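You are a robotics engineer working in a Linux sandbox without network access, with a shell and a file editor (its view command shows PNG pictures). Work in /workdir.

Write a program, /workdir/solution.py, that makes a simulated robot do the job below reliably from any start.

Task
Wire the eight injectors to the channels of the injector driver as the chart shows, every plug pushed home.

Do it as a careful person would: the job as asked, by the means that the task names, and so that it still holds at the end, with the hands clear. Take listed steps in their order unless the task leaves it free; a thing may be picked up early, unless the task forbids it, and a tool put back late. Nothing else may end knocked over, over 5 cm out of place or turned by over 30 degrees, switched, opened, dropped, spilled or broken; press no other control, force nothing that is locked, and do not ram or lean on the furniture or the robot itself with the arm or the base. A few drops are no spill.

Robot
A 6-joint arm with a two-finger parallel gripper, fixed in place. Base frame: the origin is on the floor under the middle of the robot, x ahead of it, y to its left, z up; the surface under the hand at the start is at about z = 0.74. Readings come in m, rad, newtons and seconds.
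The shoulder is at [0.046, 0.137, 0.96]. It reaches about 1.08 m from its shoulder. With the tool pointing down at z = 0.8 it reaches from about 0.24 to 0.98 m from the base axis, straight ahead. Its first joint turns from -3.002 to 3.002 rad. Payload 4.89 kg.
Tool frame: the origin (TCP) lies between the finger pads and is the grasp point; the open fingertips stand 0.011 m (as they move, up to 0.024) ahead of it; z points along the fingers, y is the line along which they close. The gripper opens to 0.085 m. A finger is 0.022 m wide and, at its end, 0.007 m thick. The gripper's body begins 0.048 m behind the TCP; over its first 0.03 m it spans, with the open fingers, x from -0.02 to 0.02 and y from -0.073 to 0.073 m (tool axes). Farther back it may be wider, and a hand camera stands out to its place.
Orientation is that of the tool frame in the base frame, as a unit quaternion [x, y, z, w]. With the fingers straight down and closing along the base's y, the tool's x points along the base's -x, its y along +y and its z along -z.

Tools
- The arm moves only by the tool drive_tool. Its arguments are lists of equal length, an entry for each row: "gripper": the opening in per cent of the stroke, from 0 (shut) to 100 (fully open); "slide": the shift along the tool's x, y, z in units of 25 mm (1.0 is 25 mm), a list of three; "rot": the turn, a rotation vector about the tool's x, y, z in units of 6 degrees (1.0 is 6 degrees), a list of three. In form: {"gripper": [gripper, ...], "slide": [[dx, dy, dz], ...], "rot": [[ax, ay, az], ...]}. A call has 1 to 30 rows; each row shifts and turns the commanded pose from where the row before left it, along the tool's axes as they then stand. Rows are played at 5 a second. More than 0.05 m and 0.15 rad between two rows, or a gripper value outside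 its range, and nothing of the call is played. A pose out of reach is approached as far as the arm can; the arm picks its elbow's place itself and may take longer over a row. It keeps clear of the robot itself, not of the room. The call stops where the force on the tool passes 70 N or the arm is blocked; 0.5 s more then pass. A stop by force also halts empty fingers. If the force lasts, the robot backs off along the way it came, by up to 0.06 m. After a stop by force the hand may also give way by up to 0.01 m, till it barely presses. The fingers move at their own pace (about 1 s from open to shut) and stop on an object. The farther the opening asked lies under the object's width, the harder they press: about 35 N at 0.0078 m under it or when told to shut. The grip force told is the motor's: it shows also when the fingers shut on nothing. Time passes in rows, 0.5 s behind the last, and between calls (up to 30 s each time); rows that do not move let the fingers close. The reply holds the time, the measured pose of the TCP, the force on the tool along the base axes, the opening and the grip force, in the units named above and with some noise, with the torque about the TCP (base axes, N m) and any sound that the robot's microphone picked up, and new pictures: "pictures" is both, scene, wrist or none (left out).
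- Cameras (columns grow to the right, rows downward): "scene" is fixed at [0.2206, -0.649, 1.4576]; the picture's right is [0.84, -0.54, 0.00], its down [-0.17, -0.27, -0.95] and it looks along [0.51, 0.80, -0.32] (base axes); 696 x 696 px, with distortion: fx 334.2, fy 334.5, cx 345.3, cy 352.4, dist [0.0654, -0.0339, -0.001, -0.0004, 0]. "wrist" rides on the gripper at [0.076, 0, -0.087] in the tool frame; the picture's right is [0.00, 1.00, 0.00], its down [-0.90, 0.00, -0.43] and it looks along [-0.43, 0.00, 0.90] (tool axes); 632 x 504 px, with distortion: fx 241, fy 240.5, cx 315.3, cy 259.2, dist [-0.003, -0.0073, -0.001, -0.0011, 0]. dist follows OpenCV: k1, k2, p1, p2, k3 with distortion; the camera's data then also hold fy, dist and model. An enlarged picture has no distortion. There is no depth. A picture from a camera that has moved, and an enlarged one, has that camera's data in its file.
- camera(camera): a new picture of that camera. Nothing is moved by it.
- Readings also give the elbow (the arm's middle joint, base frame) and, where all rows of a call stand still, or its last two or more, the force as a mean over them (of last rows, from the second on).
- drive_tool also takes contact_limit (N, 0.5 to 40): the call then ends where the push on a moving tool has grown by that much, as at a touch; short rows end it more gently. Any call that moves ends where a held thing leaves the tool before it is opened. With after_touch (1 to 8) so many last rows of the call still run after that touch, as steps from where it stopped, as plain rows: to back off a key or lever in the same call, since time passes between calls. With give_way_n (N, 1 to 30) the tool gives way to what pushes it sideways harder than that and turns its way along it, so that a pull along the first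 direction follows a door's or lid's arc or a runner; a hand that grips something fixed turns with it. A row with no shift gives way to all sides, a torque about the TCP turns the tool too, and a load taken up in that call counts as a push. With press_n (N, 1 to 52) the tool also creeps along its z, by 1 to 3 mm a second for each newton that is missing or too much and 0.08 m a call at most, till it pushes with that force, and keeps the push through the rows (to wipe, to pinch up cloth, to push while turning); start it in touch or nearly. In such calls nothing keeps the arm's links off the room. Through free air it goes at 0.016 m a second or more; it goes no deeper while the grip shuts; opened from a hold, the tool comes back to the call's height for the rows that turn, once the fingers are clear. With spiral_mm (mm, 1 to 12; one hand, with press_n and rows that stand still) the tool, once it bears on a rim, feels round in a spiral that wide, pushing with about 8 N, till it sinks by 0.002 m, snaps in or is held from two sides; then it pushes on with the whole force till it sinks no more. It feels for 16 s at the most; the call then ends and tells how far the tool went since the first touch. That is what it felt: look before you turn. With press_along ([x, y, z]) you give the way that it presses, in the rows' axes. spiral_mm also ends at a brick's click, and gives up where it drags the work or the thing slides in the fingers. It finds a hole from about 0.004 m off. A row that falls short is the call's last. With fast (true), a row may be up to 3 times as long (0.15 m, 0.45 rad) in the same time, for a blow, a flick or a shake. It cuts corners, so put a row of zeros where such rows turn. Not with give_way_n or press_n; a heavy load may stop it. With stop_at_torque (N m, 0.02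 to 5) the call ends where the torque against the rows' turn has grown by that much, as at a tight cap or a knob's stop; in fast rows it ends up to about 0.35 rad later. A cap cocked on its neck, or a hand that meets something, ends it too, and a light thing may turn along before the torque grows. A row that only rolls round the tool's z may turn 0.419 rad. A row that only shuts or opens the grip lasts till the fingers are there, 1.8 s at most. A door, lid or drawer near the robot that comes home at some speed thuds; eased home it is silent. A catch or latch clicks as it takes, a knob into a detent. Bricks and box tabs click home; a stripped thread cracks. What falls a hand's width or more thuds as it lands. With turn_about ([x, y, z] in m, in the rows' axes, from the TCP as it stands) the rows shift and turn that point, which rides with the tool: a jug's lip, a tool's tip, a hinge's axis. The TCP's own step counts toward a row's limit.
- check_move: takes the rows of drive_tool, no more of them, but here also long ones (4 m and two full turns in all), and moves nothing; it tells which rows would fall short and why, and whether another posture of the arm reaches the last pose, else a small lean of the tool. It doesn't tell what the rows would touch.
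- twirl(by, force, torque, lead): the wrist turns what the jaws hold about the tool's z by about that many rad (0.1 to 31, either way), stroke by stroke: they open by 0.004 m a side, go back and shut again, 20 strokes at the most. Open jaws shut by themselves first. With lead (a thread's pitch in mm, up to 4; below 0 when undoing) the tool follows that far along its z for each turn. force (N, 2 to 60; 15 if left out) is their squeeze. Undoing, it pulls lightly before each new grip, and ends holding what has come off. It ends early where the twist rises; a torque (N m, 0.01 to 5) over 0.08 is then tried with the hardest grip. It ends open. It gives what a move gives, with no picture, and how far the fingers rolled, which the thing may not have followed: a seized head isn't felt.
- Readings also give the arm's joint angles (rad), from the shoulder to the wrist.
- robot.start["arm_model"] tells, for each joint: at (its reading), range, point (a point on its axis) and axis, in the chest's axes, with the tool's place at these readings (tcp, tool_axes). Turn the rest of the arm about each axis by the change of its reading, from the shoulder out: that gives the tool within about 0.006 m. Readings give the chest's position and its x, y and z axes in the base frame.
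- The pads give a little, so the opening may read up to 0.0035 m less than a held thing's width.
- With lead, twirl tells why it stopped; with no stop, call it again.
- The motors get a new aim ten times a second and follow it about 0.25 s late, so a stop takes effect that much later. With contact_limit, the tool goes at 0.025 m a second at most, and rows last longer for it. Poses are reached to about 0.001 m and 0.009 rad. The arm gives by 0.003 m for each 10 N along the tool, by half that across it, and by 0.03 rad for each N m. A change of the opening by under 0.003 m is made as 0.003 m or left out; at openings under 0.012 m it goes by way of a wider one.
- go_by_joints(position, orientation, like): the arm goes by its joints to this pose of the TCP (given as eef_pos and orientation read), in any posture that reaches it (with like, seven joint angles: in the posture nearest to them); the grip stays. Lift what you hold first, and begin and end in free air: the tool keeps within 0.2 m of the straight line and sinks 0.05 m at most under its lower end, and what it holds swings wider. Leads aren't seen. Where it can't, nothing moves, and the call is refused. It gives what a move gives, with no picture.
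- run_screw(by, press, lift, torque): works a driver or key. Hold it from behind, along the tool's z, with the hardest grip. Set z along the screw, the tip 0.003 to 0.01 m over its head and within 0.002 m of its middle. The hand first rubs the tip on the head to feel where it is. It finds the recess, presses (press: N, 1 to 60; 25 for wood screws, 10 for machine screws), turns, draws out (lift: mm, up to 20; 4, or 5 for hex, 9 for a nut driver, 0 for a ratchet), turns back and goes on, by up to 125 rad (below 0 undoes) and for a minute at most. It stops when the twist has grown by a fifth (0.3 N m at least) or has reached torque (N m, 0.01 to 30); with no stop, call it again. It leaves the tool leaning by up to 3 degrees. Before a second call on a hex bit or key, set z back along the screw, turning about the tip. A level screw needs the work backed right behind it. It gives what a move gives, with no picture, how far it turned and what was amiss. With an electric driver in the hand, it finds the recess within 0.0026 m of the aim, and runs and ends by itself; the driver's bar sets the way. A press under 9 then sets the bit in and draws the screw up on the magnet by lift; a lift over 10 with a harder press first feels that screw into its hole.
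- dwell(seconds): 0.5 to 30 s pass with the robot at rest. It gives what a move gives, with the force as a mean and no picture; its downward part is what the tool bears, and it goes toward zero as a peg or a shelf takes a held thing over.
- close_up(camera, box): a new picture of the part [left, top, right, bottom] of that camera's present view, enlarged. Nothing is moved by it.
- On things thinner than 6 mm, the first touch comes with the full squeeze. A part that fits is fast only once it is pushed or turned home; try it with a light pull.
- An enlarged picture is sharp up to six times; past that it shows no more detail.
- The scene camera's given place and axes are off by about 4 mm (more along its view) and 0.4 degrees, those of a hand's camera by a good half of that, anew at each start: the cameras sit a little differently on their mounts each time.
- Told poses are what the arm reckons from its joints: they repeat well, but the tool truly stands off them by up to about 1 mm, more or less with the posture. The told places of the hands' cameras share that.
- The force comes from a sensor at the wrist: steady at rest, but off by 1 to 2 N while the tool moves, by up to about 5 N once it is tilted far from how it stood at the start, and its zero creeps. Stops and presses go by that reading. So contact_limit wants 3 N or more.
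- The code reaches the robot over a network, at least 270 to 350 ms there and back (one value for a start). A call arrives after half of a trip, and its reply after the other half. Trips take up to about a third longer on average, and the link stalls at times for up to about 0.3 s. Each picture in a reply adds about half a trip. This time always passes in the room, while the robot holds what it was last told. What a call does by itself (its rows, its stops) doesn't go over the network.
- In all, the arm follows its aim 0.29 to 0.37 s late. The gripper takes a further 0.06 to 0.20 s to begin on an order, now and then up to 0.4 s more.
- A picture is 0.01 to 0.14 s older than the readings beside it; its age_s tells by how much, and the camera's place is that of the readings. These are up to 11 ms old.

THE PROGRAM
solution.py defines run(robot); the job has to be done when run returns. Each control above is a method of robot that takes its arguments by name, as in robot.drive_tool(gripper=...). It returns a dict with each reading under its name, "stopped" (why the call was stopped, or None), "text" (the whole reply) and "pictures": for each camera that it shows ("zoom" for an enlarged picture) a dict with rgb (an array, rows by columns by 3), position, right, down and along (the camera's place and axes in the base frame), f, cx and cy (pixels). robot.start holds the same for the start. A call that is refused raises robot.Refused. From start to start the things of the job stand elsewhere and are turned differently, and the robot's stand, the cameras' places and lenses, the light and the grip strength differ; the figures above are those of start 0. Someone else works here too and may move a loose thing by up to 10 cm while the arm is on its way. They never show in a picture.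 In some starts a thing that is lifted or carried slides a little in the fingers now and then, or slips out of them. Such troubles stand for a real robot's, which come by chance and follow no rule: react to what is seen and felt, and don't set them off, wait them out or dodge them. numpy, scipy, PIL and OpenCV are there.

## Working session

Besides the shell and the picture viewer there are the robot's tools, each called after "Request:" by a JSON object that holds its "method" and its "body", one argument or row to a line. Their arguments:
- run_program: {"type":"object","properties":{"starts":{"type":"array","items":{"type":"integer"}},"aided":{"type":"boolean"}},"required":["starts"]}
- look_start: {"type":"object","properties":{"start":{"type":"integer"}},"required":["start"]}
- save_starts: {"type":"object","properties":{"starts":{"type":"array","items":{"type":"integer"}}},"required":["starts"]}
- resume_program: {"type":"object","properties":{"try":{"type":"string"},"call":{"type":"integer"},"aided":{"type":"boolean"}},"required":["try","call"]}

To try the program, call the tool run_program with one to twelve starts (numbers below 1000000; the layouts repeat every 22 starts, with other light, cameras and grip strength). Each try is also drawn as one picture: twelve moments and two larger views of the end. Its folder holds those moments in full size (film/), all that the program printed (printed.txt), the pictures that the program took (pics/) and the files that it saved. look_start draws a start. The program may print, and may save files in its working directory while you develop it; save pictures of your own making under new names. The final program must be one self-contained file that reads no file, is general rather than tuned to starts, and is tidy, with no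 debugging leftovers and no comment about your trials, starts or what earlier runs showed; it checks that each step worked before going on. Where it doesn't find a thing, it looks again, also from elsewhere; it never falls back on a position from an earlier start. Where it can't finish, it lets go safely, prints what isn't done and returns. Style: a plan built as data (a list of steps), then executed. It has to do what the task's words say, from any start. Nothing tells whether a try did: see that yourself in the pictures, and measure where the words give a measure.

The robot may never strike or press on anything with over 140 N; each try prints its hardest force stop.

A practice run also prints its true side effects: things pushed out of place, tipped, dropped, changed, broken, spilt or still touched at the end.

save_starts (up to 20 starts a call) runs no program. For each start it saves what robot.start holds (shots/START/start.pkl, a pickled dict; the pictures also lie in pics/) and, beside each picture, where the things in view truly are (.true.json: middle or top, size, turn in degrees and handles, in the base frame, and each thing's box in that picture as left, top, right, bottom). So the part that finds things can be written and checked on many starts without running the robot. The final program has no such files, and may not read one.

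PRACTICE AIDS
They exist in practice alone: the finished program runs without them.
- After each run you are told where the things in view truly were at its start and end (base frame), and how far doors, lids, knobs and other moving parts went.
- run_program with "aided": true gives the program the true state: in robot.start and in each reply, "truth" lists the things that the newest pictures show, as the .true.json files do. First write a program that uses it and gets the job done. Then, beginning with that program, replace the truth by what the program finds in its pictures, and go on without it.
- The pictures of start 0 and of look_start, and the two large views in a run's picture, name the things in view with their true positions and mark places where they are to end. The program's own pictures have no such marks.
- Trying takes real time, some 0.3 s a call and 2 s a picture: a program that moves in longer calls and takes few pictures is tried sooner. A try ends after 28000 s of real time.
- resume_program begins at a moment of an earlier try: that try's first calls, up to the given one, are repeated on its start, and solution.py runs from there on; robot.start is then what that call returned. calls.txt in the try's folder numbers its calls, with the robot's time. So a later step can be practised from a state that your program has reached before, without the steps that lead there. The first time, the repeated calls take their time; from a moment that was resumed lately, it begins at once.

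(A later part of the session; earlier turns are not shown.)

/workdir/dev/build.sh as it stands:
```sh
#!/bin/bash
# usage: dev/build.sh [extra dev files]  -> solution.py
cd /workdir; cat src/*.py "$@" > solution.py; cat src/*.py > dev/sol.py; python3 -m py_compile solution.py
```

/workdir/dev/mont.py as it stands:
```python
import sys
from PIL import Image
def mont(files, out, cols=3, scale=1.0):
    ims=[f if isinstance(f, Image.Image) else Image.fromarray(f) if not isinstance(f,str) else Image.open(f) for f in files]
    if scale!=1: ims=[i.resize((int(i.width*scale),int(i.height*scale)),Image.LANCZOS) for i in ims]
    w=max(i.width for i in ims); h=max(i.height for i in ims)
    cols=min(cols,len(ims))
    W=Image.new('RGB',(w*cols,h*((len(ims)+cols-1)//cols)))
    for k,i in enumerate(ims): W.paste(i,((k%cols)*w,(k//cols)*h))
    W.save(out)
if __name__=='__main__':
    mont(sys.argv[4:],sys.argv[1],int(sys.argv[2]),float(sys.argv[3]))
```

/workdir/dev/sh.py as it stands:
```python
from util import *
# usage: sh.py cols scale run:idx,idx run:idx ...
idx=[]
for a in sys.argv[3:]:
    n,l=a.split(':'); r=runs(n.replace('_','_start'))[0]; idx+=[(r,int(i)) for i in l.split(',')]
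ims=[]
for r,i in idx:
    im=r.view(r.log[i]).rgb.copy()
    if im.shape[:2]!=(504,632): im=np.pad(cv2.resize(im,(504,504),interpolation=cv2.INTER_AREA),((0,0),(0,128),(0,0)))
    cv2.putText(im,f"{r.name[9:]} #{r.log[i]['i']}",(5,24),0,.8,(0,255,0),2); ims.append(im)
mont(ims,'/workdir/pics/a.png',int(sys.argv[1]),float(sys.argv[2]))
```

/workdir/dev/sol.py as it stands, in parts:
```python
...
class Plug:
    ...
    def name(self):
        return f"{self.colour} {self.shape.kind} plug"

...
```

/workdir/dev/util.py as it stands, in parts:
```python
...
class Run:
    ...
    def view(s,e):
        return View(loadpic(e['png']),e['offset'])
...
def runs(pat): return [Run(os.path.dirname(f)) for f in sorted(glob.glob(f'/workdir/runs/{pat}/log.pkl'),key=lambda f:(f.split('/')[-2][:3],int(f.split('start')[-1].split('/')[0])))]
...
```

Request:
{"method": "resume_program", "body": {
  "try": "030_start142",
  "call": 266,
  "aided": true
}}

```text
start 142: the program ran to its end; ended at 497 s after 5 calls; force stops 0; side effects: none; picture: runs/038_start142/film.png
truly, at the start (base frame, m): red injector lead middle [0.555, -0.06, 0.744]; red pin plug middle [0.46, -0.109, 0.746], turned 116.0 degrees; red flat plug middle [0.481, -0.145, 0.746], turned 116.0 degrees; blue injector lead middle [0.582, 0.035, 0.743]; blue pin plug middle [0.494, -0.036, 0.746], turned 140.0 degrees; blue flat plug middle [0.528, -0.061, 0.746], turned 140.0 degrees; yellow injector lead middle [0.733, -0.02, 0.743]; yellow pin plug middle [0.68, -0.121, 0.746], turned 163.0 degrees; yellow flat plug middle [0.721, -0.13, 0.746], turned 163.0 degrees; green injector lead middle [0.746, -0.253, 0.743]; green pin plug middle [0.712, -0.361, 0.746], turned 173.0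 degrees; green flat plug middle [0.754, -0.363, 0.746], turned 173.0 degrees; white injector lead middle [0.173, -0.413, 0.743]; white pin plug middle [0.209, -0.306, 0.746], turned -29.0 degrees; white flat plug middle [0.244, -0.329, 0.746], turned -29.0 degrees; orange injector lead middle [0.15, -0.524, 0.743]
truly, at the end (base frame, m): red injector lead middle [0.034, -0.629, 0.745]; red pin plug middle [-0.004, -0.528, 0.75], turned 27.0 degrees; red flat plug middle [-0.068, -0.575, 0.746], turned 34.0 degrees; blue injector lead middle [0.582, 0.036, 0.743]; blue pin plug middle [0.494, -0.036, 0.746], turned 140.0 degrees; blue flat plug middle [0.528, -0.061, 0.746], turned 140.0 degrees; yellow injector lead middle [0.733, -0.02, 0.743]; yellow pin plug middle [0.68, -0.121, 0.746], turned 163.0 degrees; yellow flat plug middle [0.721, -0.13, 0.746], turned 163.0 degrees; green injector lead middle [0.746, -0.253, 0.743]; green pin plug middle [0.712, -0.361, 0.746], turned 173.0 degrees; green flat plug middle [0.754, -0.363, 0.746], turned 173.0 degrees; white injector lead middle [0.42, -0.225, 0.847]; white pin plug middle [0.45, -0.262, 0.77], turned -135.0 degrees; white flat plug middle [0.544, -0.291, 0.886], turned -135.0 degrees; orange injector lead middle [0.397, -0.243, 0.849]
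snaps; 0; pops; 0; thuds; 0
```

```bash
cd /workdir; cut -c1-700 runs/038_start142/trace.txt
```

```text
   0.0 c0 p-1 False [-94, -421, 437]
 493.6 c2 p0 [-45, -220, 271]
```

```bash
cd /workdir; rm -rf src_v39; cp -r src src_v39; dev/build.sh dev/hooks.py dev/full5.py
```

```text
(no output)
```

Request:
{"method": "run_program", "body": {
  "starts": [154,155,156,157,158,159,160,161,162,163,164,169]
}}

```text
start 154: the program ran to its end; ended at 947 s after 475 calls; force stops 0; side effects: none; picture: runs/039_start154/film.png
truly, at the start (base frame, m): red injector lead middle [0.367, 0.504, 0.743]; red pin plug middle [0.399, 0.395, 0.746], turned -153.0 degrees; red flat plug middle [0.435, 0.417, 0.746], turned -153.0 degrees; blue injector lead middle [0.358, 0.68, 0.743]; blue pin plug middle [0.396, 0.573, 0.746], turned -150.0 degrees; blue flat plug middle [0.431, 0.597, 0.747], turned -150.0 degrees; yellow injector lead middle [0.413, 0.672, 0.744]; yellow pin plug middle [0.494, 0.592, 0.746], turned -124.0 degrees; yellow flat plug middle [0.515, 0.629, 0.746], turned -124.0 degrees; green injector lead middle [0.469, 0.769, 0.743]; green pin plug middle [0.533, 0.675, 0.746], turned -135.0 degrees; green flat plug middle [0.561, 0.707, 0.746], turned -135.0 degrees; white injector lead middle [0.775, -0.03, 0.743]; white pin plug middle [0.718, 0.069, 0.746], turned 19.0 degrees; white flat plug middle [0.759, 0.08, 0.746], turned 19.0 degrees; orange injector lead middle [0.809, 0.075, 0.743]
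truly, at the end (base frame, m): red injector lead middle [0.582, 0.377, 0.844]; red pin plug middle [0.615, 0.379, 0.77], turned -45.0 degrees; red flat plug middle [0.644, 0.473, 0.886], turned -45.0 degrees; blue injector lead middle [0.468, 0.456, 0.844]; blue pin plug middle [0.518, 0.477, 0.77], turned -45.0 degrees; blue flat plug middle [0.579, 0.538, 0.886], turned -45.0 degrees; yellow injector lead middle [0.496, 0.431, 0.833]; yellow pin plug middle [0.55, 0.444, 0.77], turned -45.0 degrees; yellow flat plug middle [0.612, 0.505, 0.886], turned -45.0 degrees; green injector lead middle [0.625, 0.313, 0.837]; green pin plug middle [0.583, 0.411, 0.77], turned -45.0 degrees; green flat plug middle [0.774, 0.342, 0.886], turned -46.0 degrees; white injector lead middle [0.611, 0.317, 0.842]; white pin plug middle [0.648, 0.346, 0.77], turned -45.0 degrees; white flat plug middle [0.677, 0.44, 0.886], turned -45.0 degrees; orange injector lead middle [0.635, 0.291, 0.846]
All eight injectors are wired as the chart shows.
snaps; 16; pops; 0; thuds; 0

start 155: the program ran to its end; ended at 1029 s after 530 calls; force stops 0; side effects: none; picture: runs/039_start155/film.png
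truly, at the start (base frame, m): red injector lead middle [0.274, 0.429, 0.743]; red pin plug middle [0.331, 0.331, 0.746], turned -139.0 degrees; red flat plug middle [0.361, 0.361, 0.746], turned -139.0 degrees; blue injector lead middle [0.255, 0.585, 0.743]; blue pin plug middle [0.338, 0.507, 0.746], turned -123.0 degrees; blue flat plug middle [0.358, 0.544, 0.746], turned -123.0 degrees; yellow injector lead middle [0.324, 0.681, 0.744]; yellow pin plug middle [0.379, 0.58, 0.746], turned -142.0 degrees; yellow flat plug middle [0.408, 0.611, 0.746], turned -141.0 degrees; green injector lead middle [0.374, 0.708, 0.744]; green pin plug middle [0.457, 0.633, 0.746], turned -124.0 degrees; green flat plug middle [0.477, 0.665, 0.746], turned -122.0 degrees; white injector lead middle [0.673, 0.021, 0.743]; white pin plug middle [0.595, 0.104, 0.746], turned 33.0 degrees; white flat plug middle [0.632, 0.124, 0.746], turned 33.0 degrees; orange injector lead middle [0.767, 0.059, 0.743]
truly, at the end (base frame, m): red injector lead middle [0.456, 0.325, 0.847]; red pin plug middle [0.509, 0.344, 0.77], turned -45.0 degrees; red flat plug middle [0.538, 0.438, 0.886], turned -45.0 degrees; blue injector lead middle [0.515, 0.28, 0.84]; blue pin plug middle [0.477, 0.376, 0.77], turned -45.0 degrees; blue flat plug middle [0.668, 0.307, 0.886], turned -45.0 degrees; yellow injector lead middle [0.356, 0.43, 0.834]; yellow pin plug middle [0.411, 0.441, 0.77], turned -45.0 degrees; yellow flat plug middle [0.473, 0.503, 0.887], turned -45.0 degrees; green injector lead middle [0.399, 0.401, 0.811]; green pin plug middle [0.444, 0.409, 0.77], turned -45.0 degrees; green flat plug middle [0.506, 0.47, 0.886], turned -45.0 degrees; white injector lead middle [0.5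, 0.283, 0.842]; white pin plug middle [0.542, 0.311, 0.77], turned -45.0 degrees; white flat plug middle [0.571, 0.405, 0.886], turned -45.0 degrees; orange injector lead middle [0.524, 0.26, 0.846]
All eight injectors are wired as the chart shows.
snaps; 16; pops; 0; thuds; 0

start 156: the program ran to its end; ended at 904 s after 478 calls; force stops 0; side effects: none; picture: runs/039_start156/film.png
truly, at the start (base frame, m): red injector lead middle [0.314, 0.39, 0.743]; red pin plug middle [0.402, 0.318, 0.746], turned -119.0 degrees; red flat plug middle [0.419, 0.356, 0.746], turned -119.0 degrees; blue injector lead middle [0.397, 0.479, 0.743]; blue pin plug middle [0.452, 0.38, 0.746], turned -140.0 degrees; blue flat plug middle [0.482, 0.409, 0.746], turned -140.0 degrees; yellow injector lead middle [0.444, 0.658, 0.743]; yellow pin plug middle [0.479, 0.55, 0.746], turned -151.0 degrees; yellow flat plug middle [0.515, 0.573, 0.746], turned -151.0 degrees; green injector lead middle [0.508, 0.723, 0.743]; green pin plug middle [0.543, 0.615, 0.746], turned -151.0 degrees; green flat plug middle [0.579, 0.638, 0.746], turned -151.0 degrees; white injector lead middle [0.758, 0.046, 0.743]; white pin plug middle [0.668, 0.115, 0.746], turned 42.0 degrees; white flat plug middle [0.701, 0.141, 0.746], turned 42.0 degrees; orange injector lead middle [0.875, 0.031, 0.743]
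truly, at the end (base frame, m): red injector lead middle [0.584, 0.315, 0.805]; red pin plug middle [0.615, 0.308, 0.77], turned -45.0 degrees; red flat plug middle [0.644, 0.402, 0.886], turned -45.0 degrees; blue injector lead middle [0.621, 0.249, 0.844]; blue pin plug middle [0.582, 0.34, 0.77], turned -45.0 degrees; blue flat plug middle [0.774, 0.272, 0.886], turned -45.0 degrees; yellow injector lead middle [0.462, 0.396, 0.83]; yellow pin plug middle [0.517, 0.406, 0.77], turned -45.0 degrees; yellow flat plug middle [0.579, 0.468, 0.886], turned -45.0 degrees; green injector lead middle [0.519, 0.36, 0.829]; green pin plug middle [0.55, 0.373, 0.77], turned -45.0 degrees; green flat plug middle [0.612, 0.435, 0.886], turned -44.0 degrees; white injector lead middle [0.606, 0.25, 0.847]; white pin plug middle [0.648, 0.276, 0.77], turned -45.0 degrees; white flat plug middle [0.677, 0.37, 0.886], turned -44.0 degrees; orange injector lead middle [0.625, 0.229, 0.847]
All eight injectors are wired as the chart shows.
snaps; 16; pops; 0; thuds; 0

start 157: the program ran to its end; ended at 1561 s after 688 calls; force stops 0; side effects: il green lead is still touched; picture: runs/039_start157/film.png
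truly, at the start (base frame, m): red injector lead middle [0.366, 0.379, 0.744]; red pin plug middle [0.449, 0.298, 0.746], turned -103.0 degrees; red flat plug middle [0.455, 0.34, 0.746], turned -103.0 degrees; blue injector lead middle [0.28, 0.456, 0.743]; blue pin plug middle [0.342, 0.36, 0.746], turned -137.0 degrees; blue flat plug middle [0.37, 0.391, 0.746], turned -137.0 degrees; yellow injector lead middle [0.389, 0.623, 0.743]; yellow pin plug middle [0.432, 0.518, 0.746], turned -147.0 degrees; yellow flat plug middle [0.466, 0.544, 0.746], turned -147.0 degrees; green injector lead middle [0.482, 0.71, 0.743]; green pin plug middle [0.498, 0.598, 0.746], turned -161.0 degrees; green flat plug middle [0.537, 0.614, 0.746], turned -161.0 degrees; white injector lead middle [0.686, -0.046, 0.743]; white pin plug middle [0.617, 0.045, 0.746], turned 26.0 degrees; white flat plug middle [0.656, 0.061, 0.746], turned 26.0 degrees; orange injector lead middle [0.835, -0.052, 0.743]
truly, at the end (base frame, m): red injector lead middle [0.516, 0.333, 0.805]; red pin plug middle [0.58, 0.273, 0.77], turned -45.0 degrees; red flat plug middle [0.608, 0.367, 0.885], turned -48.0 degrees; blue injector lead middle [0.325, 0.273, 0.743]; blue pin plug middle [0.421, 0.347, 0.748], turned -32.0 degrees; blue flat plug middle [0.328, 0.392, 0.746], turned -21.0 degrees; yellow injector lead middle [0.59, 0.211, 0.838]; yellow pin plug middle [0.547, 0.305, 0.77], turned -45.0 degrees; yellow flat plug middle [0.739, 0.237, 0.886], turned -46.0 degrees; green injector lead middle [0.457, 0.341, 0.82]; green pin plug middle [0.513, 0.337, 0.77], turned -46.0 degrees; green flat plug middle [0.575, 0.4, 0.885], turned -48.0 degrees; white injector lead middle [0.575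, 0.212, 0.846]; white pin plug middle [0.612, 0.24, 0.77], turned -45.0 degrees; white flat plug middle [0.641, 0.334, 0.886], turned -44.0 degrees; orange injector lead middle [0.596, 0.188, 0.847]
Could not plug a lead into channel A.
Could not plug a lead into channel A.
Could not take the hand clear.
Not done: A-1
snaps; 14; pops; 0; thuds; 0; chan C p139: the blue pin plug missed its socket; inje C p151: a lead has caught on the hand; chan A p198: a lead has caught on the hand; chan A p199: a lead has caught on the hand

start 158: the program ran to its end; ended at 1062 s after 514 calls; force stops 0; side effects: none; picture: runs/039_start158/film.png
truly, at the start (base frame, m): red injector lead middle [0.253, 0.358, 0.743]; red pin plug middle [0.356, 0.312, 0.746], turned -103.0 degrees; red flat plug middle [0.363, 0.353, 0.746], turned -104.0 degrees; blue injector lead middle [0.312, 0.543, 0.743]; blue pin plug middle [0.383, 0.454, 0.746], turned -131.0 degrees; blue flat plug middle [0.408, 0.488, 0.746], turned -131.0 degrees; yellow injector lead middle [0.347, 0.631, 0.743]; yellow pin plug middle [0.417, 0.544, 0.746], turned -133.0 degrees; yellow flat plug middle [0.436, 0.567, 0.746], turned -135.0 degrees; green injector lead middle [0.376, 0.696, 0.743]; green pin plug middle [0.468, 0.631, 0.746], turned -116.0 degrees; green flat plug middle [0.483, 0.667, 0.746], turned -115.0 degrees; white injector lead middle [0.817, -0.019, 0.744]; white pin plug middle [0.704, 0.003, 0.746], turned 70.0 degrees; white flat plug middle [0.724, 0.036, 0.746], turned 70.0 degrees; orange injector lead middle [0.708, 0.031, 0.747]
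truly, at the end (base frame, m): red injector lead middle [0.484, 0.368, 0.795]; red pin plug middle [0.544, 0.308, 0.77], turned -46.0 degrees; red flat plug middle [0.572, 0.403, 0.885], turned -48.0 degrees; blue injector lead middle [0.555, 0.239, 0.838]; blue pin plug middle [0.512, 0.341, 0.77], turned -45.0 degrees; blue flat plug middle [0.704, 0.272, 0.886], turned -45.0 degrees; yellow injector lead middle [0.43, 0.35, 0.837]; yellow pin plug middle [0.479, 0.373, 0.77], turned -45.0 degrees; yellow flat plug middle [0.541, 0.435, 0.886], turned -45.0 degrees; green injector lead middle [0.396, 0.387, 0.844]; green pin plug middle [0.447, 0.406, 0.77], turned -45.0 degrees; green flat plug middle [0.508, 0.467, 0.886], turned -45.0 degrees; white injector lead middle [0.678, 0.145, 0.803]; white pin plug middle [0.675, 0.178, 0.77], turned -67.0 degrees; white flat plug middle [0.736, 0.24, 0.886], turned 135.0 degrees; orange injector lead middle [0.557, 0.249, 0.84]
All eight injectors are wired as the chart shows.
snaps; 16; pops; 0; thuds; 0

start 159: the program ran to its end; ended at 870 s after 468 calls; force stops 0; side effects: none; picture: runs/039_start159/film.png
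truly, at the start (base frame, m): red injector lead middle [0.24, 0.454, 0.743]; red pin plug middle [0.261, 0.341, 0.746], turned -160.0 degrees; red flat plug middle [0.299, 0.362, 0.746], turned -159.0 degrees; blue injector lead middle [0.248, 0.546, 0.743]; blue pin plug middle [0.321, 0.464, 0.746], turned -130.0 degrees; blue flat plug middle [0.337, 0.481, 0.746], turned -132.0 degrees; yellow injector lead middle [0.336, 0.62, 0.743]; yellow pin plug middle [0.402, 0.525, 0.746], turned -139.0 degrees; yellow flat plug middle [0.424, 0.559, 0.746], turned -133.0 degrees; green injector lead middle [0.379, 0.69, 0.743]; green pin plug middle [0.452, 0.606, 0.746], turned -130.0 degrees; green flat plug middle [0.474, 0.633, 0.746], turned -127.0 degrees; white injector lead middle [0.703, -0.097, 0.743]; white pin plug middle [0.649, 0.003, 0.746], turned 18.0 degrees; white flat plug middle [0.69, 0.013, 0.746], turned 18.0 degrees; orange injector lead middle [0.739, 0.009, 0.743]
truly, at the end (base frame, m): red injector lead middle [0.513, 0.277, 0.847]; red pin plug middle [0.544, 0.308, 0.77], turned -45.0 degrees; red flat plug middle [0.573, 0.402, 0.886], turned -45.0 degrees; blue injector lead middle [0.552, 0.242, 0.837]; blue pin plug middle [0.512, 0.341, 0.77], turned -45.0 degrees; blue flat plug middle [0.704, 0.272, 0.886], turned -45.0 degrees; yellow injector lead middle [0.431, 0.35, 0.845]; yellow pin plug middle [0.479, 0.373, 0.77], turned -45.0 degrees; yellow flat plug middle [0.541, 0.435, 0.886], turned -45.0 degrees; green injector lead middle [0.391, 0.399, 0.829]; green pin plug middle [0.447, 0.406, 0.77], turned -45.0 degrees; green flat plug middle [0.508, 0.468, 0.886], turned -45.0 degrees; white injector lead middle [0.516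, 0.268, 0.846]; white pin plug middle [0.577, 0.276, 0.77], turned -45.0 degrees; white flat plug middle [0.606, 0.37, 0.886], turned -45.0 degrees; orange injector lead middle [0.586, 0.214, 0.85]
All eight injectors are wired as the chart shows.
snaps; 16; pops; 0; thuds; 0

start 160: the program ran to its end; ended at 985 s after 496 calls; force stops 0; side effects: none; picture: runs/039_start160/film.png
truly, at the start (base frame, m): red injector lead middle [0.226, 0.431, 0.743]; red pin plug middle [0.335, 0.399, 0.746], turned -96.0 degrees; red flat plug middle [0.336, 0.441, 0.746], turned -96.0 degrees; blue injector lead middle [0.272, 0.666, 0.743]; blue pin plug middle [0.339, 0.574, 0.746], turned -133.0 degrees; blue flat plug middle [0.366, 0.607, 0.746], turned -133.0 degrees; yellow injector lead middle [0.359, 0.7, 0.743]; yellow pin plug middle [0.426, 0.608, 0.746], turned -133.0 degrees; yellow flat plug middle [0.453, 0.641, 0.746], turned -133.0 degrees; green injector lead middle [0.413, 0.795, 0.743]; green pin plug middle [0.476, 0.701, 0.746], turned -135.0 degrees; green flat plug middle [0.504, 0.732, 0.746], turned -135.0 degrees; white injector lead middle [0.693, 0.16, 0.743]; white pin plug middle [0.604, 0.213, 0.746], turned 67.0 degrees; white flat plug middle [0.623, 0.25, 0.746], turned 66.0 degrees; orange injector lead middle [0.795, 0.15, 0.743]
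truly, at the end (base frame, m): red injector lead middle [0.485, 0.428, 0.791]; red pin plug middle [0.544, 0.379, 0.77], turned -45.0 degrees; red flat plug middle [0.572, 0.473, 0.885], turned -48.0 degrees; blue injector lead middle [0.56, 0.312, 0.832]; blue pin plug middle [0.512, 0.411, 0.77], turned -45.0 degrees; blue flat plug middle [0.704, 0.343, 0.886], turned -45.0 degrees; yellow injector lead middle [0.476, 0.418, 0.847]; yellow pin plug middle [0.479, 0.444, 0.77], turned -45.0 degrees; yellow flat plug middle [0.541, 0.506, 0.886], turned -45.0 degrees; green injector lead middle [0.397, 0.456, 0.845]; green pin plug middle [0.447, 0.477, 0.77], turned -45.0 degrees; green flat plug middle [0.508, 0.538, 0.886], turned -45.0 degrees; white injector lead middle [0.544, 0.335, 0.823]; white pin plug middle [0.61, 0.314, 0.77], turned -45.0 degrees; white flat plug middle [0.638, 0.408, 0.886], turned -45.0 degrees; orange injector lead middle [0.553, 0.313, 0.839]
All eight injectors are wired as the chart shows.
snaps; 18; pops; 2; thuds; 0; chan D p14: the red pin plug stands off its socket; chan A p151: the green pin plug stands off its socket

start 161: the program ran to its end; ended at 959 s after 504 calls; force stops 0; side effects: none; picture: runs/039_start161/film.png
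truly, at the start (base frame, m): red injector lead middle [0.283, 0.34, 0.743]; red pin plug middle [0.363, 0.259, 0.746], turned -125.0 degrees; red flat plug middle [0.384, 0.295, 0.746], turned -125.0 degrees; blue injector lead middle [0.347, 0.515, 0.744]; blue pin plug middle [0.375, 0.402, 0.746], turned -158.0 degrees; blue flat plug middle [0.392, 0.42, 0.747], turned -167.0 degrees; yellow injector lead middle [0.399, 0.517, 0.744]; yellow pin plug middle [0.465, 0.425, 0.746], turned -135.0 degrees; yellow flat plug middle [0.492, 0.457, 0.746], turned -134.0 degrees; green injector lead middle [0.448, 0.617, 0.743]; green pin plug middle [0.494, 0.514, 0.746], turned -145.0 degrees; green flat plug middle [0.527, 0.54, 0.746], turned -145.0 degrees; white injector lead middle [0.708, -0.145, 0.743]; white pin plug middle [0.625, -0.067, 0.746], turned 36.0 degrees; white flat plug middle [0.661, -0.044, 0.746], turned 36.0 degrees; orange injector lead middle [0.779, -0.005, 0.743]
truly, at the end (base frame, m): red injector lead middle [0.532, 0.207, 0.845]; red pin plug middle [0.58, 0.202, 0.77], turned -45.0 degrees; red flat plug middle [0.609, 0.296, 0.886], turned -45.0 degrees; blue injector lead middle [0.427, 0.289, 0.834]; blue pin plug middle [0.482, 0.3, 0.77], turned -45.0 degrees; blue flat plug middle [0.544, 0.361, 0.886], turned -45.0 degrees; yellow injector lead middle [0.481, 0.25, 0.832]; yellow pin plug middle [0.515, 0.267, 0.77], turned -45.0 degrees; yellow flat plug middle [0.576, 0.329, 0.886], turned -45.0 degrees; green injector lead middle [0.592, 0.135, 0.834]; green pin plug middle [0.547, 0.235, 0.77], turned -45.0 degrees; green flat plug middle [0.739, 0.166, 0.885], turned -45.0 degrees; white injector lead middle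 [0.585, 0.135, 0.839]; white pin plug middle [0.612, 0.17, 0.77], turned -45.0 degrees; white flat plug middle [0.641, 0.264, 0.886], turned -45.0 degrees; orange injector lead middle [0.603, 0.112, 0.845]
All eight injectors are wired as the chart shows.
snaps; 16; pops; 0; thuds; 0

start 162: the program ran to its end; ended at 1171 s after 597 calls; force stops 0; side effects: none; picture: runs/039_start162/film.png
truly, at the start (base frame, m): red injector lead middle [0.441, 0.352, 0.743]; red pin plug middle [0.457, 0.248, 0.746], turned -174.0 degrees; red flat plug middle [0.498, 0.255, 0.746], turned -174.0 degrees; blue injector lead middle [0.396, 0.505, 0.743]; blue pin plug middle [0.446, 0.403, 0.746], turned -143.0 degrees; blue flat plug middle [0.478, 0.431, 0.746], turned -143.0 degrees; yellow injector lead middle [0.471, 0.519, 0.743]; yellow pin plug middle [0.535, 0.425, 0.746], turned -135.0 degrees; yellow flat plug middle [0.563, 0.457, 0.746], turned -135.0 degrees; green injector lead middle [0.533, 0.586, 0.743]; green pin plug middle [0.591, 0.488, 0.746], turned -139.0 degrees; green flat plug middle [0.621, 0.518, 0.746], turned -139.0 degrees; white injector lead middle [0.81, -0.004, 0.743]; white pin plug middle [0.696, 0.004, 0.746], turned 75.0 degrees; white flat plug middle [0.71, 0.044, 0.746], turned 75.0 degrees; orange injector lead middle [0.882, -0.127, 0.743]
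truly, at the end (base frame, m): red injector lead middle [0.62, 0.169, 0.841]; red pin plug middle [0.651, 0.202, 0.77], turned -45.0 degrees; red flat plug middle [0.68, 0.296, 0.886], turned -45.0 degrees; blue injector lead middle [0.659, 0.136, 0.839]; blue pin plug middle [0.618, 0.235, 0.77], turned -45.0 degrees; blue flat plug middle [0.81, 0.166, 0.886], turned -45.0 degrees; yellow injector lead middle [0.532, 0.252, 0.842]; yellow pin plug middle [0.585, 0.267, 0.77], turned -45.0 degrees; yellow flat plug middle [0.647, 0.328, 0.886], turned -45.0 degrees; green injector lead middle [0.504, 0.277, 0.846]; green pin plug middle [0.553, 0.3, 0.77], turned -45.0 degrees; green flat plug middle [0.614, 0.361, 0.887], turned -45.0 degrees; white injector lead middle [0.644, 0.141, 0.841]; white pin plug middle [0.683, 0.17, 0.77], turned -45.0 degrees; white flat plug middle [0.712, 0.264, 0.886], turned -45.0 degrees; orange injector lead middle [0.667, 0.117, 0.846]
All eight injectors are wired as the chart shows.
snaps; 17; pops; 1; thuds; 0; chan H p111: the fingers do not get at the black flat plug; inje H p157: the plug slipped out of the fingers

start 163: the program ran to its end; ended at 835 s after 467 calls; force stops 0; side effects: none; picture: runs/039_start163/film.png
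truly, at the start (base frame, m): red injector lead middle [0.428, 0.502, 0.743]; red pin plug middle [0.477, 0.4, 0.746], turned -144.0 degrees; red flat plug middle [0.509, 0.427, 0.746], turned -144.0 degrees; blue injector lead middle [0.45, 0.568, 0.743]; blue pin plug middle [0.514, 0.475, 0.746], turned -135.0 degrees; blue flat plug middle [0.542, 0.506, 0.746], turned -135.0 degrees; yellow injector lead middle [0.492, 0.63, 0.743]; yellow pin plug middle [0.563, 0.541, 0.746], turned -130.0 degrees; yellow flat plug middle [0.588, 0.575, 0.746], turned -130.0 degrees; green injector lead middle [0.541, 0.691, 0.743]; green pin plug middle [0.612, 0.602, 0.746], turned -131.0 degrees; green flat plug middle [0.637, 0.636, 0.746], turned -131.0 degrees; white injector lead middle [0.837, -0.026, 0.743]; white pin plug middle [0.787, 0.076, 0.746], turned 15.0 degrees; white flat plug middle [0.828, 0.084, 0.746], turned 15.0 degrees; orange injector lead middle [0.975, 0.021, 0.743]
truly, at the end (base frame, m): red injector lead middle [0.637, 0.297, 0.817]; red pin plug middle [0.686, 0.308, 0.77], turned -45.0 degrees; red flat plug middle [0.715, 0.402, 0.886], turned -45.0 degrees; blue injector lead middle [0.687, 0.248, 0.842]; blue pin plug middle [0.653, 0.341, 0.77], turned -45.0 degrees; blue flat plug middle [0.845, 0.272, 0.886], turned -45.0 degrees; yellow injector lead middle [0.587, 0.359, 0.843]; yellow pin plug middle [0.621, 0.373, 0.77], turned -45.0 degrees; yellow flat plug middle [0.682, 0.435, 0.886], turned -45.0 degrees; green injector lead middle [0.538, 0.386, 0.844]; green pin plug middle [0.588, 0.406, 0.77], turned -45.0 degrees; green flat plug middle [0.65, 0.467, 0.886], turned -45.0 degrees; white injector lead middle [0.661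, 0.263, 0.844]; white pin plug middle [0.718, 0.276, 0.77], turned -45.0 degrees; white flat plug middle [0.748, 0.37, 0.886], turned -45.0 degrees; orange injector lead middle [0.698, 0.227, 0.845]
All eight injectors are wired as the chart shows.
snaps; 16; pops; 0; thuds; 0

start 164: the program ran to its end; ended at 887 s after 449 calls; force stops 0; side effects: none; picture: runs/039_start164/film.png
truly, at the start (base frame, m): red injector lead middle [0.555, -0.06, 0.744]; red pin plug middle [0.46, -0.109, 0.746], turned 116.0 degrees; red flat plug middle [0.481, -0.145, 0.746], turned 116.0 degrees; blue injector lead middle [0.582, 0.035, 0.743]; blue pin plug middle [0.494, -0.036, 0.746], turned 140.0 degrees; blue flat plug middle [0.528, -0.061, 0.746], turned 140.0 degrees; yellow injector lead middle [0.733, -0.02, 0.743]; yellow pin plug middle [0.68, -0.121, 0.746], turned 163.0 degrees; yellow flat plug middle [0.721, -0.13, 0.746], turned 163.0 degrees; green injector lead middle [0.746, -0.253, 0.743]; green pin plug middle [0.712, -0.361, 0.746], turned 173.0 degrees; green flat plug middle [0.754, -0.363, 0.746], turned 173.0 degrees; white injector lead middle [0.173, -0.413, 0.743]; white pin plug middle [0.209, -0.306, 0.746], turned -29.0 degrees; white flat plug middle [0.244, -0.329, 0.746], turned -29.0 degrees; orange injector lead middle [0.15, -0.524, 0.743]
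truly, at the end (base frame, m): red injector lead middle [0.435, -0.222, 0.807]; red pin plug middle [0.45, -0.262, 0.77], turned -135.0 degrees; red flat plug middle [0.544, -0.291, 0.886], turned -135.0 degrees; blue injector lead middle [0.389, -0.263, 0.84]; blue pin plug middle [0.482, -0.229, 0.77], turned -135.0 degrees; blue flat plug middle [0.414, -0.421, 0.886], turned -135.0 degrees; yellow injector lead middle [0.498, -0.171, 0.841]; yellow pin plug middle [0.515, -0.197, 0.77], turned -135.0 degrees; yellow flat plug middle [0.576, -0.258, 0.886], turned -135.0 degrees; green injector lead middle [0.539, -0.108, 0.83]; green pin plug middle [0.547, -0.164, 0.77], turned -135.0 degrees; green flat plug middle [0.609, -0.225, 0.886], turned -135.0 degrees; white injector lead middle [0.388, -0.257, 0.842]; white pin plug middle [0.417, -0.294, 0.77], turned -135.0 degrees; white flat plug middle [0.511, -0.323, 0.886], turned -135.0 degrees; orange injector lead middle [0.364, -0.279, 0.846]
All eight injectors are wired as the chart shows.
snaps; 16; pops; 0; thuds; 0

start 169: the program ran to its end; ended at 1212 s after 624 calls; force stops 0; side effects: none; picture: runs/039_start169/film.png
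truly, at the start (base frame, m): red injector lead middle [0.107, 0.617, 0.743]; red pin plug middle [0.103, 0.504, 0.746], turned -170.0 degrees; red flat plug middle [0.144, 0.513, 0.746], turned -172.0 degrees; blue injector lead middle [0.071, 0.631, 0.745]; blue pin plug middle [0.169, 0.575, 0.747], turned -109.0 degrees; blue flat plug middle [0.181, 0.614, 0.747], turned -110.0 degrees; yellow injector lead middle [0.123, 0.752, 0.743]; yellow pin plug middle [0.196, 0.665, 0.746], turned -129.0 degrees; yellow flat plug middle [0.22, 0.7, 0.746], turned -129.0 degrees; green injector lead middle [0.198, 0.821, 0.743]; green pin plug middle [0.273, 0.735, 0.746], turned -128.0 degrees; green flat plug middle [0.297, 0.77, 0.746], turned -128.0 degrees; white injector lead middle [0.549, 0.129, 0.745]; white pin plug middle [0.434, 0.124, 0.747], turned 86.0 degrees; white flat plug middle [0.445, 0.164, 0.747], turned 80.0 degrees; orange injector lead middle [0.531, 0.14, 0.744]
truly, at the end (base frame, m): red injector lead middle [0.335, 0.388, 0.841]; red pin plug middle [0.3, 0.482, 0.77], turned -45.0 degrees; red flat plug middle [0.491, 0.414, 0.886], turned -46.0 degrees; blue injector lead middle [0.286, 0.436, 0.815]; blue pin plug middle [0.332, 0.45, 0.77], turned -45.0 degrees; blue flat plug middle [0.361, 0.544, 0.886], turned -45.0 degrees; yellow injector lead middle [0.216, 0.496, 0.843]; yellow pin plug middle [0.267, 0.515, 0.77], turned -45.0 degrees; yellow flat plug middle [0.329, 0.576, 0.886], turned -45.0 degrees; green injector lead middle [0.183, 0.53, 0.843]; green pin plug middle [0.235, 0.547, 0.77], turned -45.0 degrees; green flat plug middle [0.296, 0.609, 0.886], turned -45.0 degrees; white injector lead middle [0.347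, 0.364, 0.842]; white pin plug middle [0.397, 0.385, 0.77], turned -45.0 degrees; white flat plug middle [0.426, 0.479, 0.886], turned -44.0 degrees; orange injector lead middle [0.392, 0.319, 0.84]
All eight injectors are wired as the chart shows.
snaps; 16; pops; 0; thuds; 0
```

```bash
cd /workdir; cd dev; python3 sh.py 4 0.62 039_157:-2,-1 039_158:-2,-1 039_160:-2,-1 039_162:-2,-1; cd ..; grep -h "gap" runs/039_*/trace.txt | awk '{print $(NF-1), $NF}' | sort | uniq -c | tr '\n' ';'
```

```text
     20 flat -0.2;     17 flat -0.4;     14 flat -0.6;     11 flat -0.8;      3 flat -1.0;      1 flat -1.2;      1 flat -1.4;      1 flat -1.8;      7 flat -2.0;     11 flat 0.0;      5 flat 0.2;      1 flat 0.4;      2 flat 0.6;      1 flat 1.0;     27 pin -0.2;     14 pin -0.4;     10 pin -0.6;      1 pin -1.0;     23 pin 0.0;      9 pin 0.2;     10 pin 0.4;      1 pin 0.6;      1 pin 1.0;      1 pin 1.4;      1 pin 1.6;
```

View /workdir/pics/a.png

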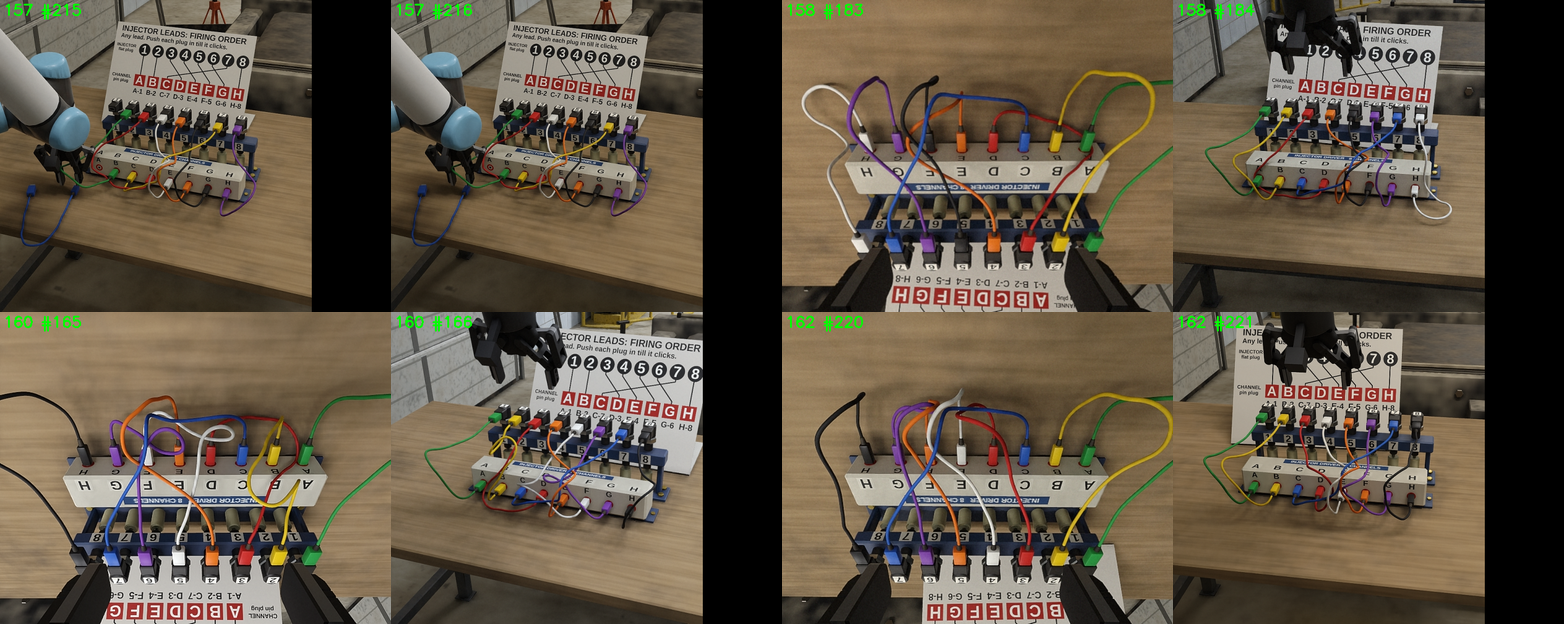

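```bash
cd /workdir; for k in 157 158; do echo == $k; awk '/STEP plug_channel C/{f=1} f' runs/039_start$k/trace.txt | grep -v "saw\|lane\|trace\|socket\|held" | cut -c1-140 | head -60; done
```

```text
== 157
 640.8 c334 p127 STEP plug_channel C
 644.4 c339 p131  chose blue pin plug hoist
 658.1 c345 p133    mv grip [-101, 234, 36] -76 F [-0.4, -1.0, 0.4] w 22.3 stopped in row 1: the force on the tool changed by as much as was
 659.3 c346 p133   grip blue pin plug False [-102, 236, 55] -76 22.3
 665.0 c349 p133   grip blue nose plug True [-97, 217, 29] -76 13.2
 673.5 c351 p133    mv climb [-98, 221, 210] -76 F [-0.4, -0.6, -0.8] w 13.2 
 678.1 c352 p133    mv hoist_and_lay [-96, 221, 529] -76 F [-0.7, -0.5, -0.2] w 13.2 
 681.7 c353 p133    mv hoist_and_lay [-31, 416, 440] -70 F [-0.2, -0.6, -0.2] w 12.7 
 688.3 c354 p133    mv hoist_and_lay [-120, 170, 59] -70 F [0.0, -0.4, 0.6] w 12.7 
 697.0 c356 p133    mv lay_down [-121, 171, 60] -70 F [-0.4, -0.7, 0.4] w 12.7 
 699.0 c357 p133    mv lay_down [-119, 169, 35] -70 F [-0.1, -0.8, 0.6] w 12.7 
 710.4 c360 p133    mv climb [-121, 207, 210] -70 F [-0.1, -0.6, 0.0] w 30.7 
 727.9 c371 p138   grip blue pin plug True [-126, 184, 30] -66 13.2
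 732.1 c373 p138    mv draw_in [-83, 189, 59] 0 F [-0.1, -0.5, 0.1] w 12.7 
 734.5 c374 p138    mv bring_to_channel [-48, 69, 54] 0 F [-0.6, -0.3, -0.2] w 12.7 
 737.4 c376 p139    adv -19.0 [-19.3   0.2   0.2] [-0.4 -0.3  0.2] 12.7
 739.4 c377 p139    adv -11.0 [-16.1  -0.    0.3] [-16.4   0.2   3.9] 12.7
 756.6 c378 p139    mv enter [-35, 70, 46] 0 F [-8.3, -0.2, 0.4] w 12.7 
 758.2 c379 p139    adv -11.0 [-16.2  -0.3  -0.1] [-13.3  -0.2   0.3] 12.7
 761.2 c381 p140    mv lay_down [-83, 189, 60] 0 F [0.4, -0.6, 0.4] w 12.7 
 763.3 c382 p140    mv lay_down [-81, 188, 35] 0 F [0.1, -0.5, 0.6] w 12.7 
 766.3 c384 p140 STEP plug_channel C
 773.9 c385 p140    mv climb [-84, 208, 210] 0 F [0.1, -0.1, -0.1] w 30.7 
 775.6 c393 p147  chose yellow pin plug hoist
 793.9 c400 p149   grip yellow pin plug True [57, 309, 29] -102 12.7
 801.0 c402 p149    mv hoist_and_lay [57, 312, 530] -102 F [-0.7, -0.2, -0.0] w 12.7 
 805.2 c403 p149    mv hoist_and_lay [-82, 447, 440] -70 F [-0.2, -0.7, -0.0] w 13.2 
 811.6 c404 p149    mv hoist_and_lay [-81, 232, 60] -70 F [-0.4, -0.6, 0.1] w 12.7 
 814.8 c405 p149    mv bring_to_channel [-48, 70, 53] 0 F [0.2, -0.6, 0.7] w 13.2 
 817.5 c407 p150    adv -19.0 [-18.8  -0.1   0.4] [-0.2 -0.4  0.3] 13.2
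 819.5 c408 p150    adv -11.0 [-11.7  -0.5   0.6] [-3.6 -1.8  1.1] 13.2
 821.4 c409 p150    adv -8.0 [-10.5  -0.6   0.6] [-7.7 -1.4  1.7] 13.2
 823.6 c410 p150    adv 7.0 [ 0.1 -0.4 -0.6] [-23.1  -3.3   4.4] 12.7 heard: snap
 825.4 c411 p150    adv 1.1 [ 0.1 -0.3  0.3] [-4.8 -3.1  2.8] 12.7
 829.1 c414 p151   gap pin 0.2
 829.1 c414 p151 STEP plug_injector C
 835.4 c415 p151    mv climb [-36, 176, 68] 0 F [2.1, -4.0, 2.9] w 24.4 stopped in row 3: the force on the tool changed by as much as was as
 840.9 c416 p151    mv climb [-21, 69, 63] 0 F [0.3, -0.4, 0.4] w 22.1 
 845.8 c417 p151    mv climb [-39, 155, 66] 0 F [2.3, -4.5, 2.4] w 21.1 stopped in row 3: the force on the tool changed by as much as was as
 850.6 c418 p151    mv climb [-21, 69, 65] 0 F [0.4, -0.2, 0.5] w 22.1 
 856.5 c419 p151    mv climb [-88, 160, 65] 0 F [1.0, -3.8, 0.6] w 23.2 stopped in row 3: the force on the tool changed by as much as was as
 862.2 c420 p151    mv climb [-20, 71, 65] 0 F [0.4, -0.4, 0.5] w 22.1 
 862.2 c420 p151 SETBACK a lead has caught on the hand
 862.2 c421 p152 STEP plug_injector C
 868.7 c422 p152    mv climb [-36, 183, 67] 0 F [1.2, -4.0, 2.0] w 24.0 stopped in row 3: the force on the tool changed by as much as was as
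 874.5 c423 p152    mv climb [-21, 70, 64] 0 F [0.5, -0.5, 0.5] w 22.1 
 888.6 c424 p152    mv climb [-61, 248, 209] 0 F [0.4, -0.4, 0.3] w 22.1 
 904.2 c436 p159    mv grip [-108, 314, 37] 56 F [-0.1, -0.8, 2.7] w 26.0 stopped in row 1: the force on the tool changed by as much as was 
 905.4 c437 p159   grip yellow flat plug False [-110, 313, 54] 56 26.0
 910.9 c440 p159   grip yellow nose plug True [-100, 328, 29] 56 17.3
 915.0 c442 p159    mv draw_in [-143, 229, 60] 0 F [-0.4, -0.3, 0.5] w 17.3 
 916.2 c443 p159    mv lay_down [-143, 229, 60] 0 F [-0.1, -0.5, 0.5] w 17.3 
 918.2 c444 p159    mv lay_down [-140, 229, 34] 0 F [0.5, -0.5, 0.8] w 17.3 
 928.3 c447 p159    mv climb [-143, 229, 210] 0 F [-0.1, -0.8, 0.4] w 35.2 
 944.9 c460 p166   grip yellow flat plug True [-153, 221, 29] 48 17.3
 946.3 c461 p166    mv bring_to_injector [-156, 219, 64] 48 F [0.1, -0.4, -0.1] w 17.3 
 956.9 c462 p166    mv climb [-60, 209, 210] 0 F [-0.2, -0.6, 0.7] w 16.8 
 960.9 c463 p166    mv bring_to_injector [47, -115, 168] 0 F [-0.2, -0.5, 1.0] w 16.8 
 963.6 c465 p167    adv -13.0 [-13.7  -0.    0.6] [-0.3 -0.9  0.3] 16.8
 965.7 c466 p167    adv -5.0 [-7.1 -0.2 -0.1] [-5.1  0.6  0. ] 16.8
== 158
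 693.2 c346 p131 STEP plug_channel C
 696.8 c351 p135  chose blue pin plug hoist
 712.8 c358 p137   grip blue pin plug True [-24, 249, 30] -85 12.8
 719.8 c360 p137    mv hoist_and_lay [-24, 252, 531] -85 F [0.1, -0.7, 0.2] w 12.8 
 723.2 c361 p137    mv hoist_and_lay [-81, 367, 441] -70 F [0.1, -0.5, -0.2] w 12.8 
 729.6 c362 p137    mv hoist_and_lay [-91, 153, 59] -70 F [0.1, -1.1, 0.9] w 12.8 
 732.8 c363 p137    mv bring_to_channel [-48, 69, 52] 0 F [0.1, -0.0, -0.1] w 13.3 
 735.7 c365 p138    adv -19.0 [-18.7   0.4   0.4] [-0.3 -0.6  0.2] 13.3
 737.6 c366 p138    adv -11.0 [-11.7   0.   -0. ] [-1.8 -1.5  0.4] 13.3
 739.3 c367 p138    adv -8.0 [-8.6  0.2 -0. ] [-3.1 -2.1  0.2] 13.3
 741.5 c368 p138    adv 7.0 [-0.4  0.2 -0.7] [-22.1  -2.7   2.8] 12.8 heard: snap
 743.3 c369 p138    adv 0.6 [-0.5  0.1  0.1] [-5.1 -2.8  1. ] 12.8
 746.5 c372 p139   gap pin -0.2
 746.5 c372 p139 STEP plug_injector C
 751.9 c373 p139    mv climb [-33, 155, 68] 0 F [1.3, -3.9, 2.1] w 22.0 stopped in row 3: the force on the tool changed by as much as was as
 756.6 c374 p139    mv climb [-23, 69, 65] 1 F [-0.0, -0.3, 0.2] w 22.0 
 762.4 c375 p139    mv climb [-44, 175, 66] 1 F [1.1, -3.7, 2.4] w 23.2 stopped in row 3: the force on the tool changed by as much as was as
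 767.9 c376 p139    mv climb [-24, 69, 64] 1 F [-0.5, -1.1, 0.1] w 22.0 
 781.5 c377 p139    mv climb [-121, 208, 210] 1 F [0.2, -0.1, 0.7] w 22.0 
 797.9 c389 p145   grip blue flat plug True [-87, 319, 29] 65 17.1
 799.4 c390 p145    mv bring_to_injector [-88, 315, 64] 65 F [0.1, -1.3, 0.7] w 17.1 
 810.5 c391 p145    mv climb [-60, 209, 210] 0 F [0.7, -1.3, 0.1] w 16.8 
 814.5 c392 p145    mv bring_to_injector [49, -115, 169] 0 F [-0.6, -0.5, 0.0] w 16.8 
 817.2 c394 p146    adv -13.0 [-12.6   0.1   0.1] [-0.  -0.8  0.7] 16.8
 819.2 c395 p146    adv -5.0 [-7.2 -0.5 -0.9] [-5.5 -0.6  1. ] 16.8
 820.8 c396 p146    adv -2.0 [-5.1 -0.4 -0.6] [-9.7 -1.3  2.2] 16.8
 822.8 c397 p146    adv 7.0 [ 0.5 -0.6 -1.5] [-17.8  -0.3   0.8] 16.8 heard: snap
 824.6 c398 p146    adv 1.5 [ 0.4 -0.6 -0.6] [-4.  -0.9  0.3] 16.8
 827.5 c401 p147   gap flat -0.4
 827.5 c401 p147 STEP plug_channel B
 830.9 c406 p151  chose yellow pin plug hoist
 845.1 c412 p153    mv grip [65, 289, 31] -88 F [-0.1, -0.9, 5.1] w 22.3 
 847.1 c413 p153   grip yellow pin plug True [64, 289, 30] -88 12.8
 854.2 c415 p153    mv hoist_and_lay [65, 293, 530] -88 F [0.1, -0.7, 1.0] w 12.8 
 858.2 c416 p153    mv hoist_and_lay [-81, 415, 440] -70 F [0.2, -0.7, -0.0] w 12.8 
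 864.6 c417 p153    mv hoist_and_lay [-92, 198, 58] -70 F [0.4, -1.2, 0.8] w 12.8 
 867.8 c418 p153    mv bring_to_channel [-49, 115, 53] 0 F [0.1, -0.8, 1.0] w 13.3 
 870.5 c420 p154    adv -19.0 [-19.1   0.4   0. ] [-0.  -0.4  0.7] 13.3
 872.5 c421 p154    adv -11.0 [-12.1  -0.1   0. ] [-3.3 -1.4  1.4] 13.3
 874.3 c422 p154    adv -8.0 [-10.6  -0.2  -0. ] [-7.1 -1.8  1.6] 13.3
 876.6 c423 p154    adv 7.0 [-0.2 -0.2 -0.8] [-20.8  -3.2   3.1] 13.3 heard: snap
 878.4 c424 p154    adv 0.8 [-0.3 -0.3  0.1] [-3.7 -1.9  1. ] 13.3
 881.5 c427 p155   gap pin 0.4
 881.5 c427 p155 STEP plug_injector B
 886.2 c428 p155    mv climb [-30, 182, 68] 1 F [1.2, -4.3, 1.7] w 23.5 stopped in row 2: the force on the tool changed by as much as was as
 890.1 c429 p155    mv climb [-23, 116, 64] 1 F [0.1, -0.6, 0.3] w 22.0 
 904.2 c430 p155    mv climb [-61, 294, 209] 1 F [0.4, -0.6, 0.8] w 22.0 
 921.9 c443 p162   grip yellow flat plug True [-108, 346, 30] 69 16.8
 923.2 c444 p162    mv bring_to_injector [-109, 342, 64] 69 F [0.4, -1.0, 0.4] w 16.8 
 934.0 c445 p162    mv climb [-60, 255, 210] 0 F [0.9, -0.4, -0.1] w 17.1 
 936.8 c446 p162    mv bring_to_injector [48, 114, 169] 0 F [-0.6, -0.4, 0.3] w 17.1 
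 939.6 c448 p163    adv -13.0 [-12.6  -0.   -0.3] [ 0.3 -0.5  0.5] 17.1
 941.6 c449 p163    adv -5.0 [-6.6 -0.2 -0.4] [-5.9 -1.2 -0.5] 16.8
 943.2 c450 p163    adv -2.0 [-5.  -0.4 -0.3] [-9.9 -0.   0.6] 16.8
 945.1 c451 p163    adv 7.0 [ 0.9 -0.5 -1.3] [-19.8  -1.1   1. ] 16.8 heard: snap
 947.0 c452 p163    adv 1.9 [ 1.  -0.6 -0.3] [-3. -1. -1.] 16.8
 950.0 c455 p164   gap flat -0.2
 950.0 c455 p164 STEP plug_channel A
 955.3 c462 p169  chose green pin plug draw
 964.1 c466 p171  chart True ([236, 28, 0], -6)
```

```bash
cd /workdir/dev; cat > t_dloop.py <<'E'
from util import *
import re
ims=[]
for r in runs(sys.argv[1]):
    L=open(r.dir+'/trace.txt').read().splitlines()
    i=next(k for k,l in enumerate(L) if 'STEP plug_channel '+sys.argv[2] in l)
    j=next(k for k in range(i,len(L)) if ' lane' in L[k]); p=int(re.search(r' p(\d+)',L[j])[1])
    d=next(l for l in L if 'chose' in l).split('chose')[1]
    im=r.view(r.log[p]).rgb[100:480,0:400].copy(); cv2.putText(im,r.name[9:]+d.replace(' plug',''),(5,24),0,.8,(0,255,0),2); ims.append(im)
mont(ims,'/workdir/pics/a.png',4,0.9)
E
python3 t_dloop.py '039_*' C
```

```text
(no output)
```

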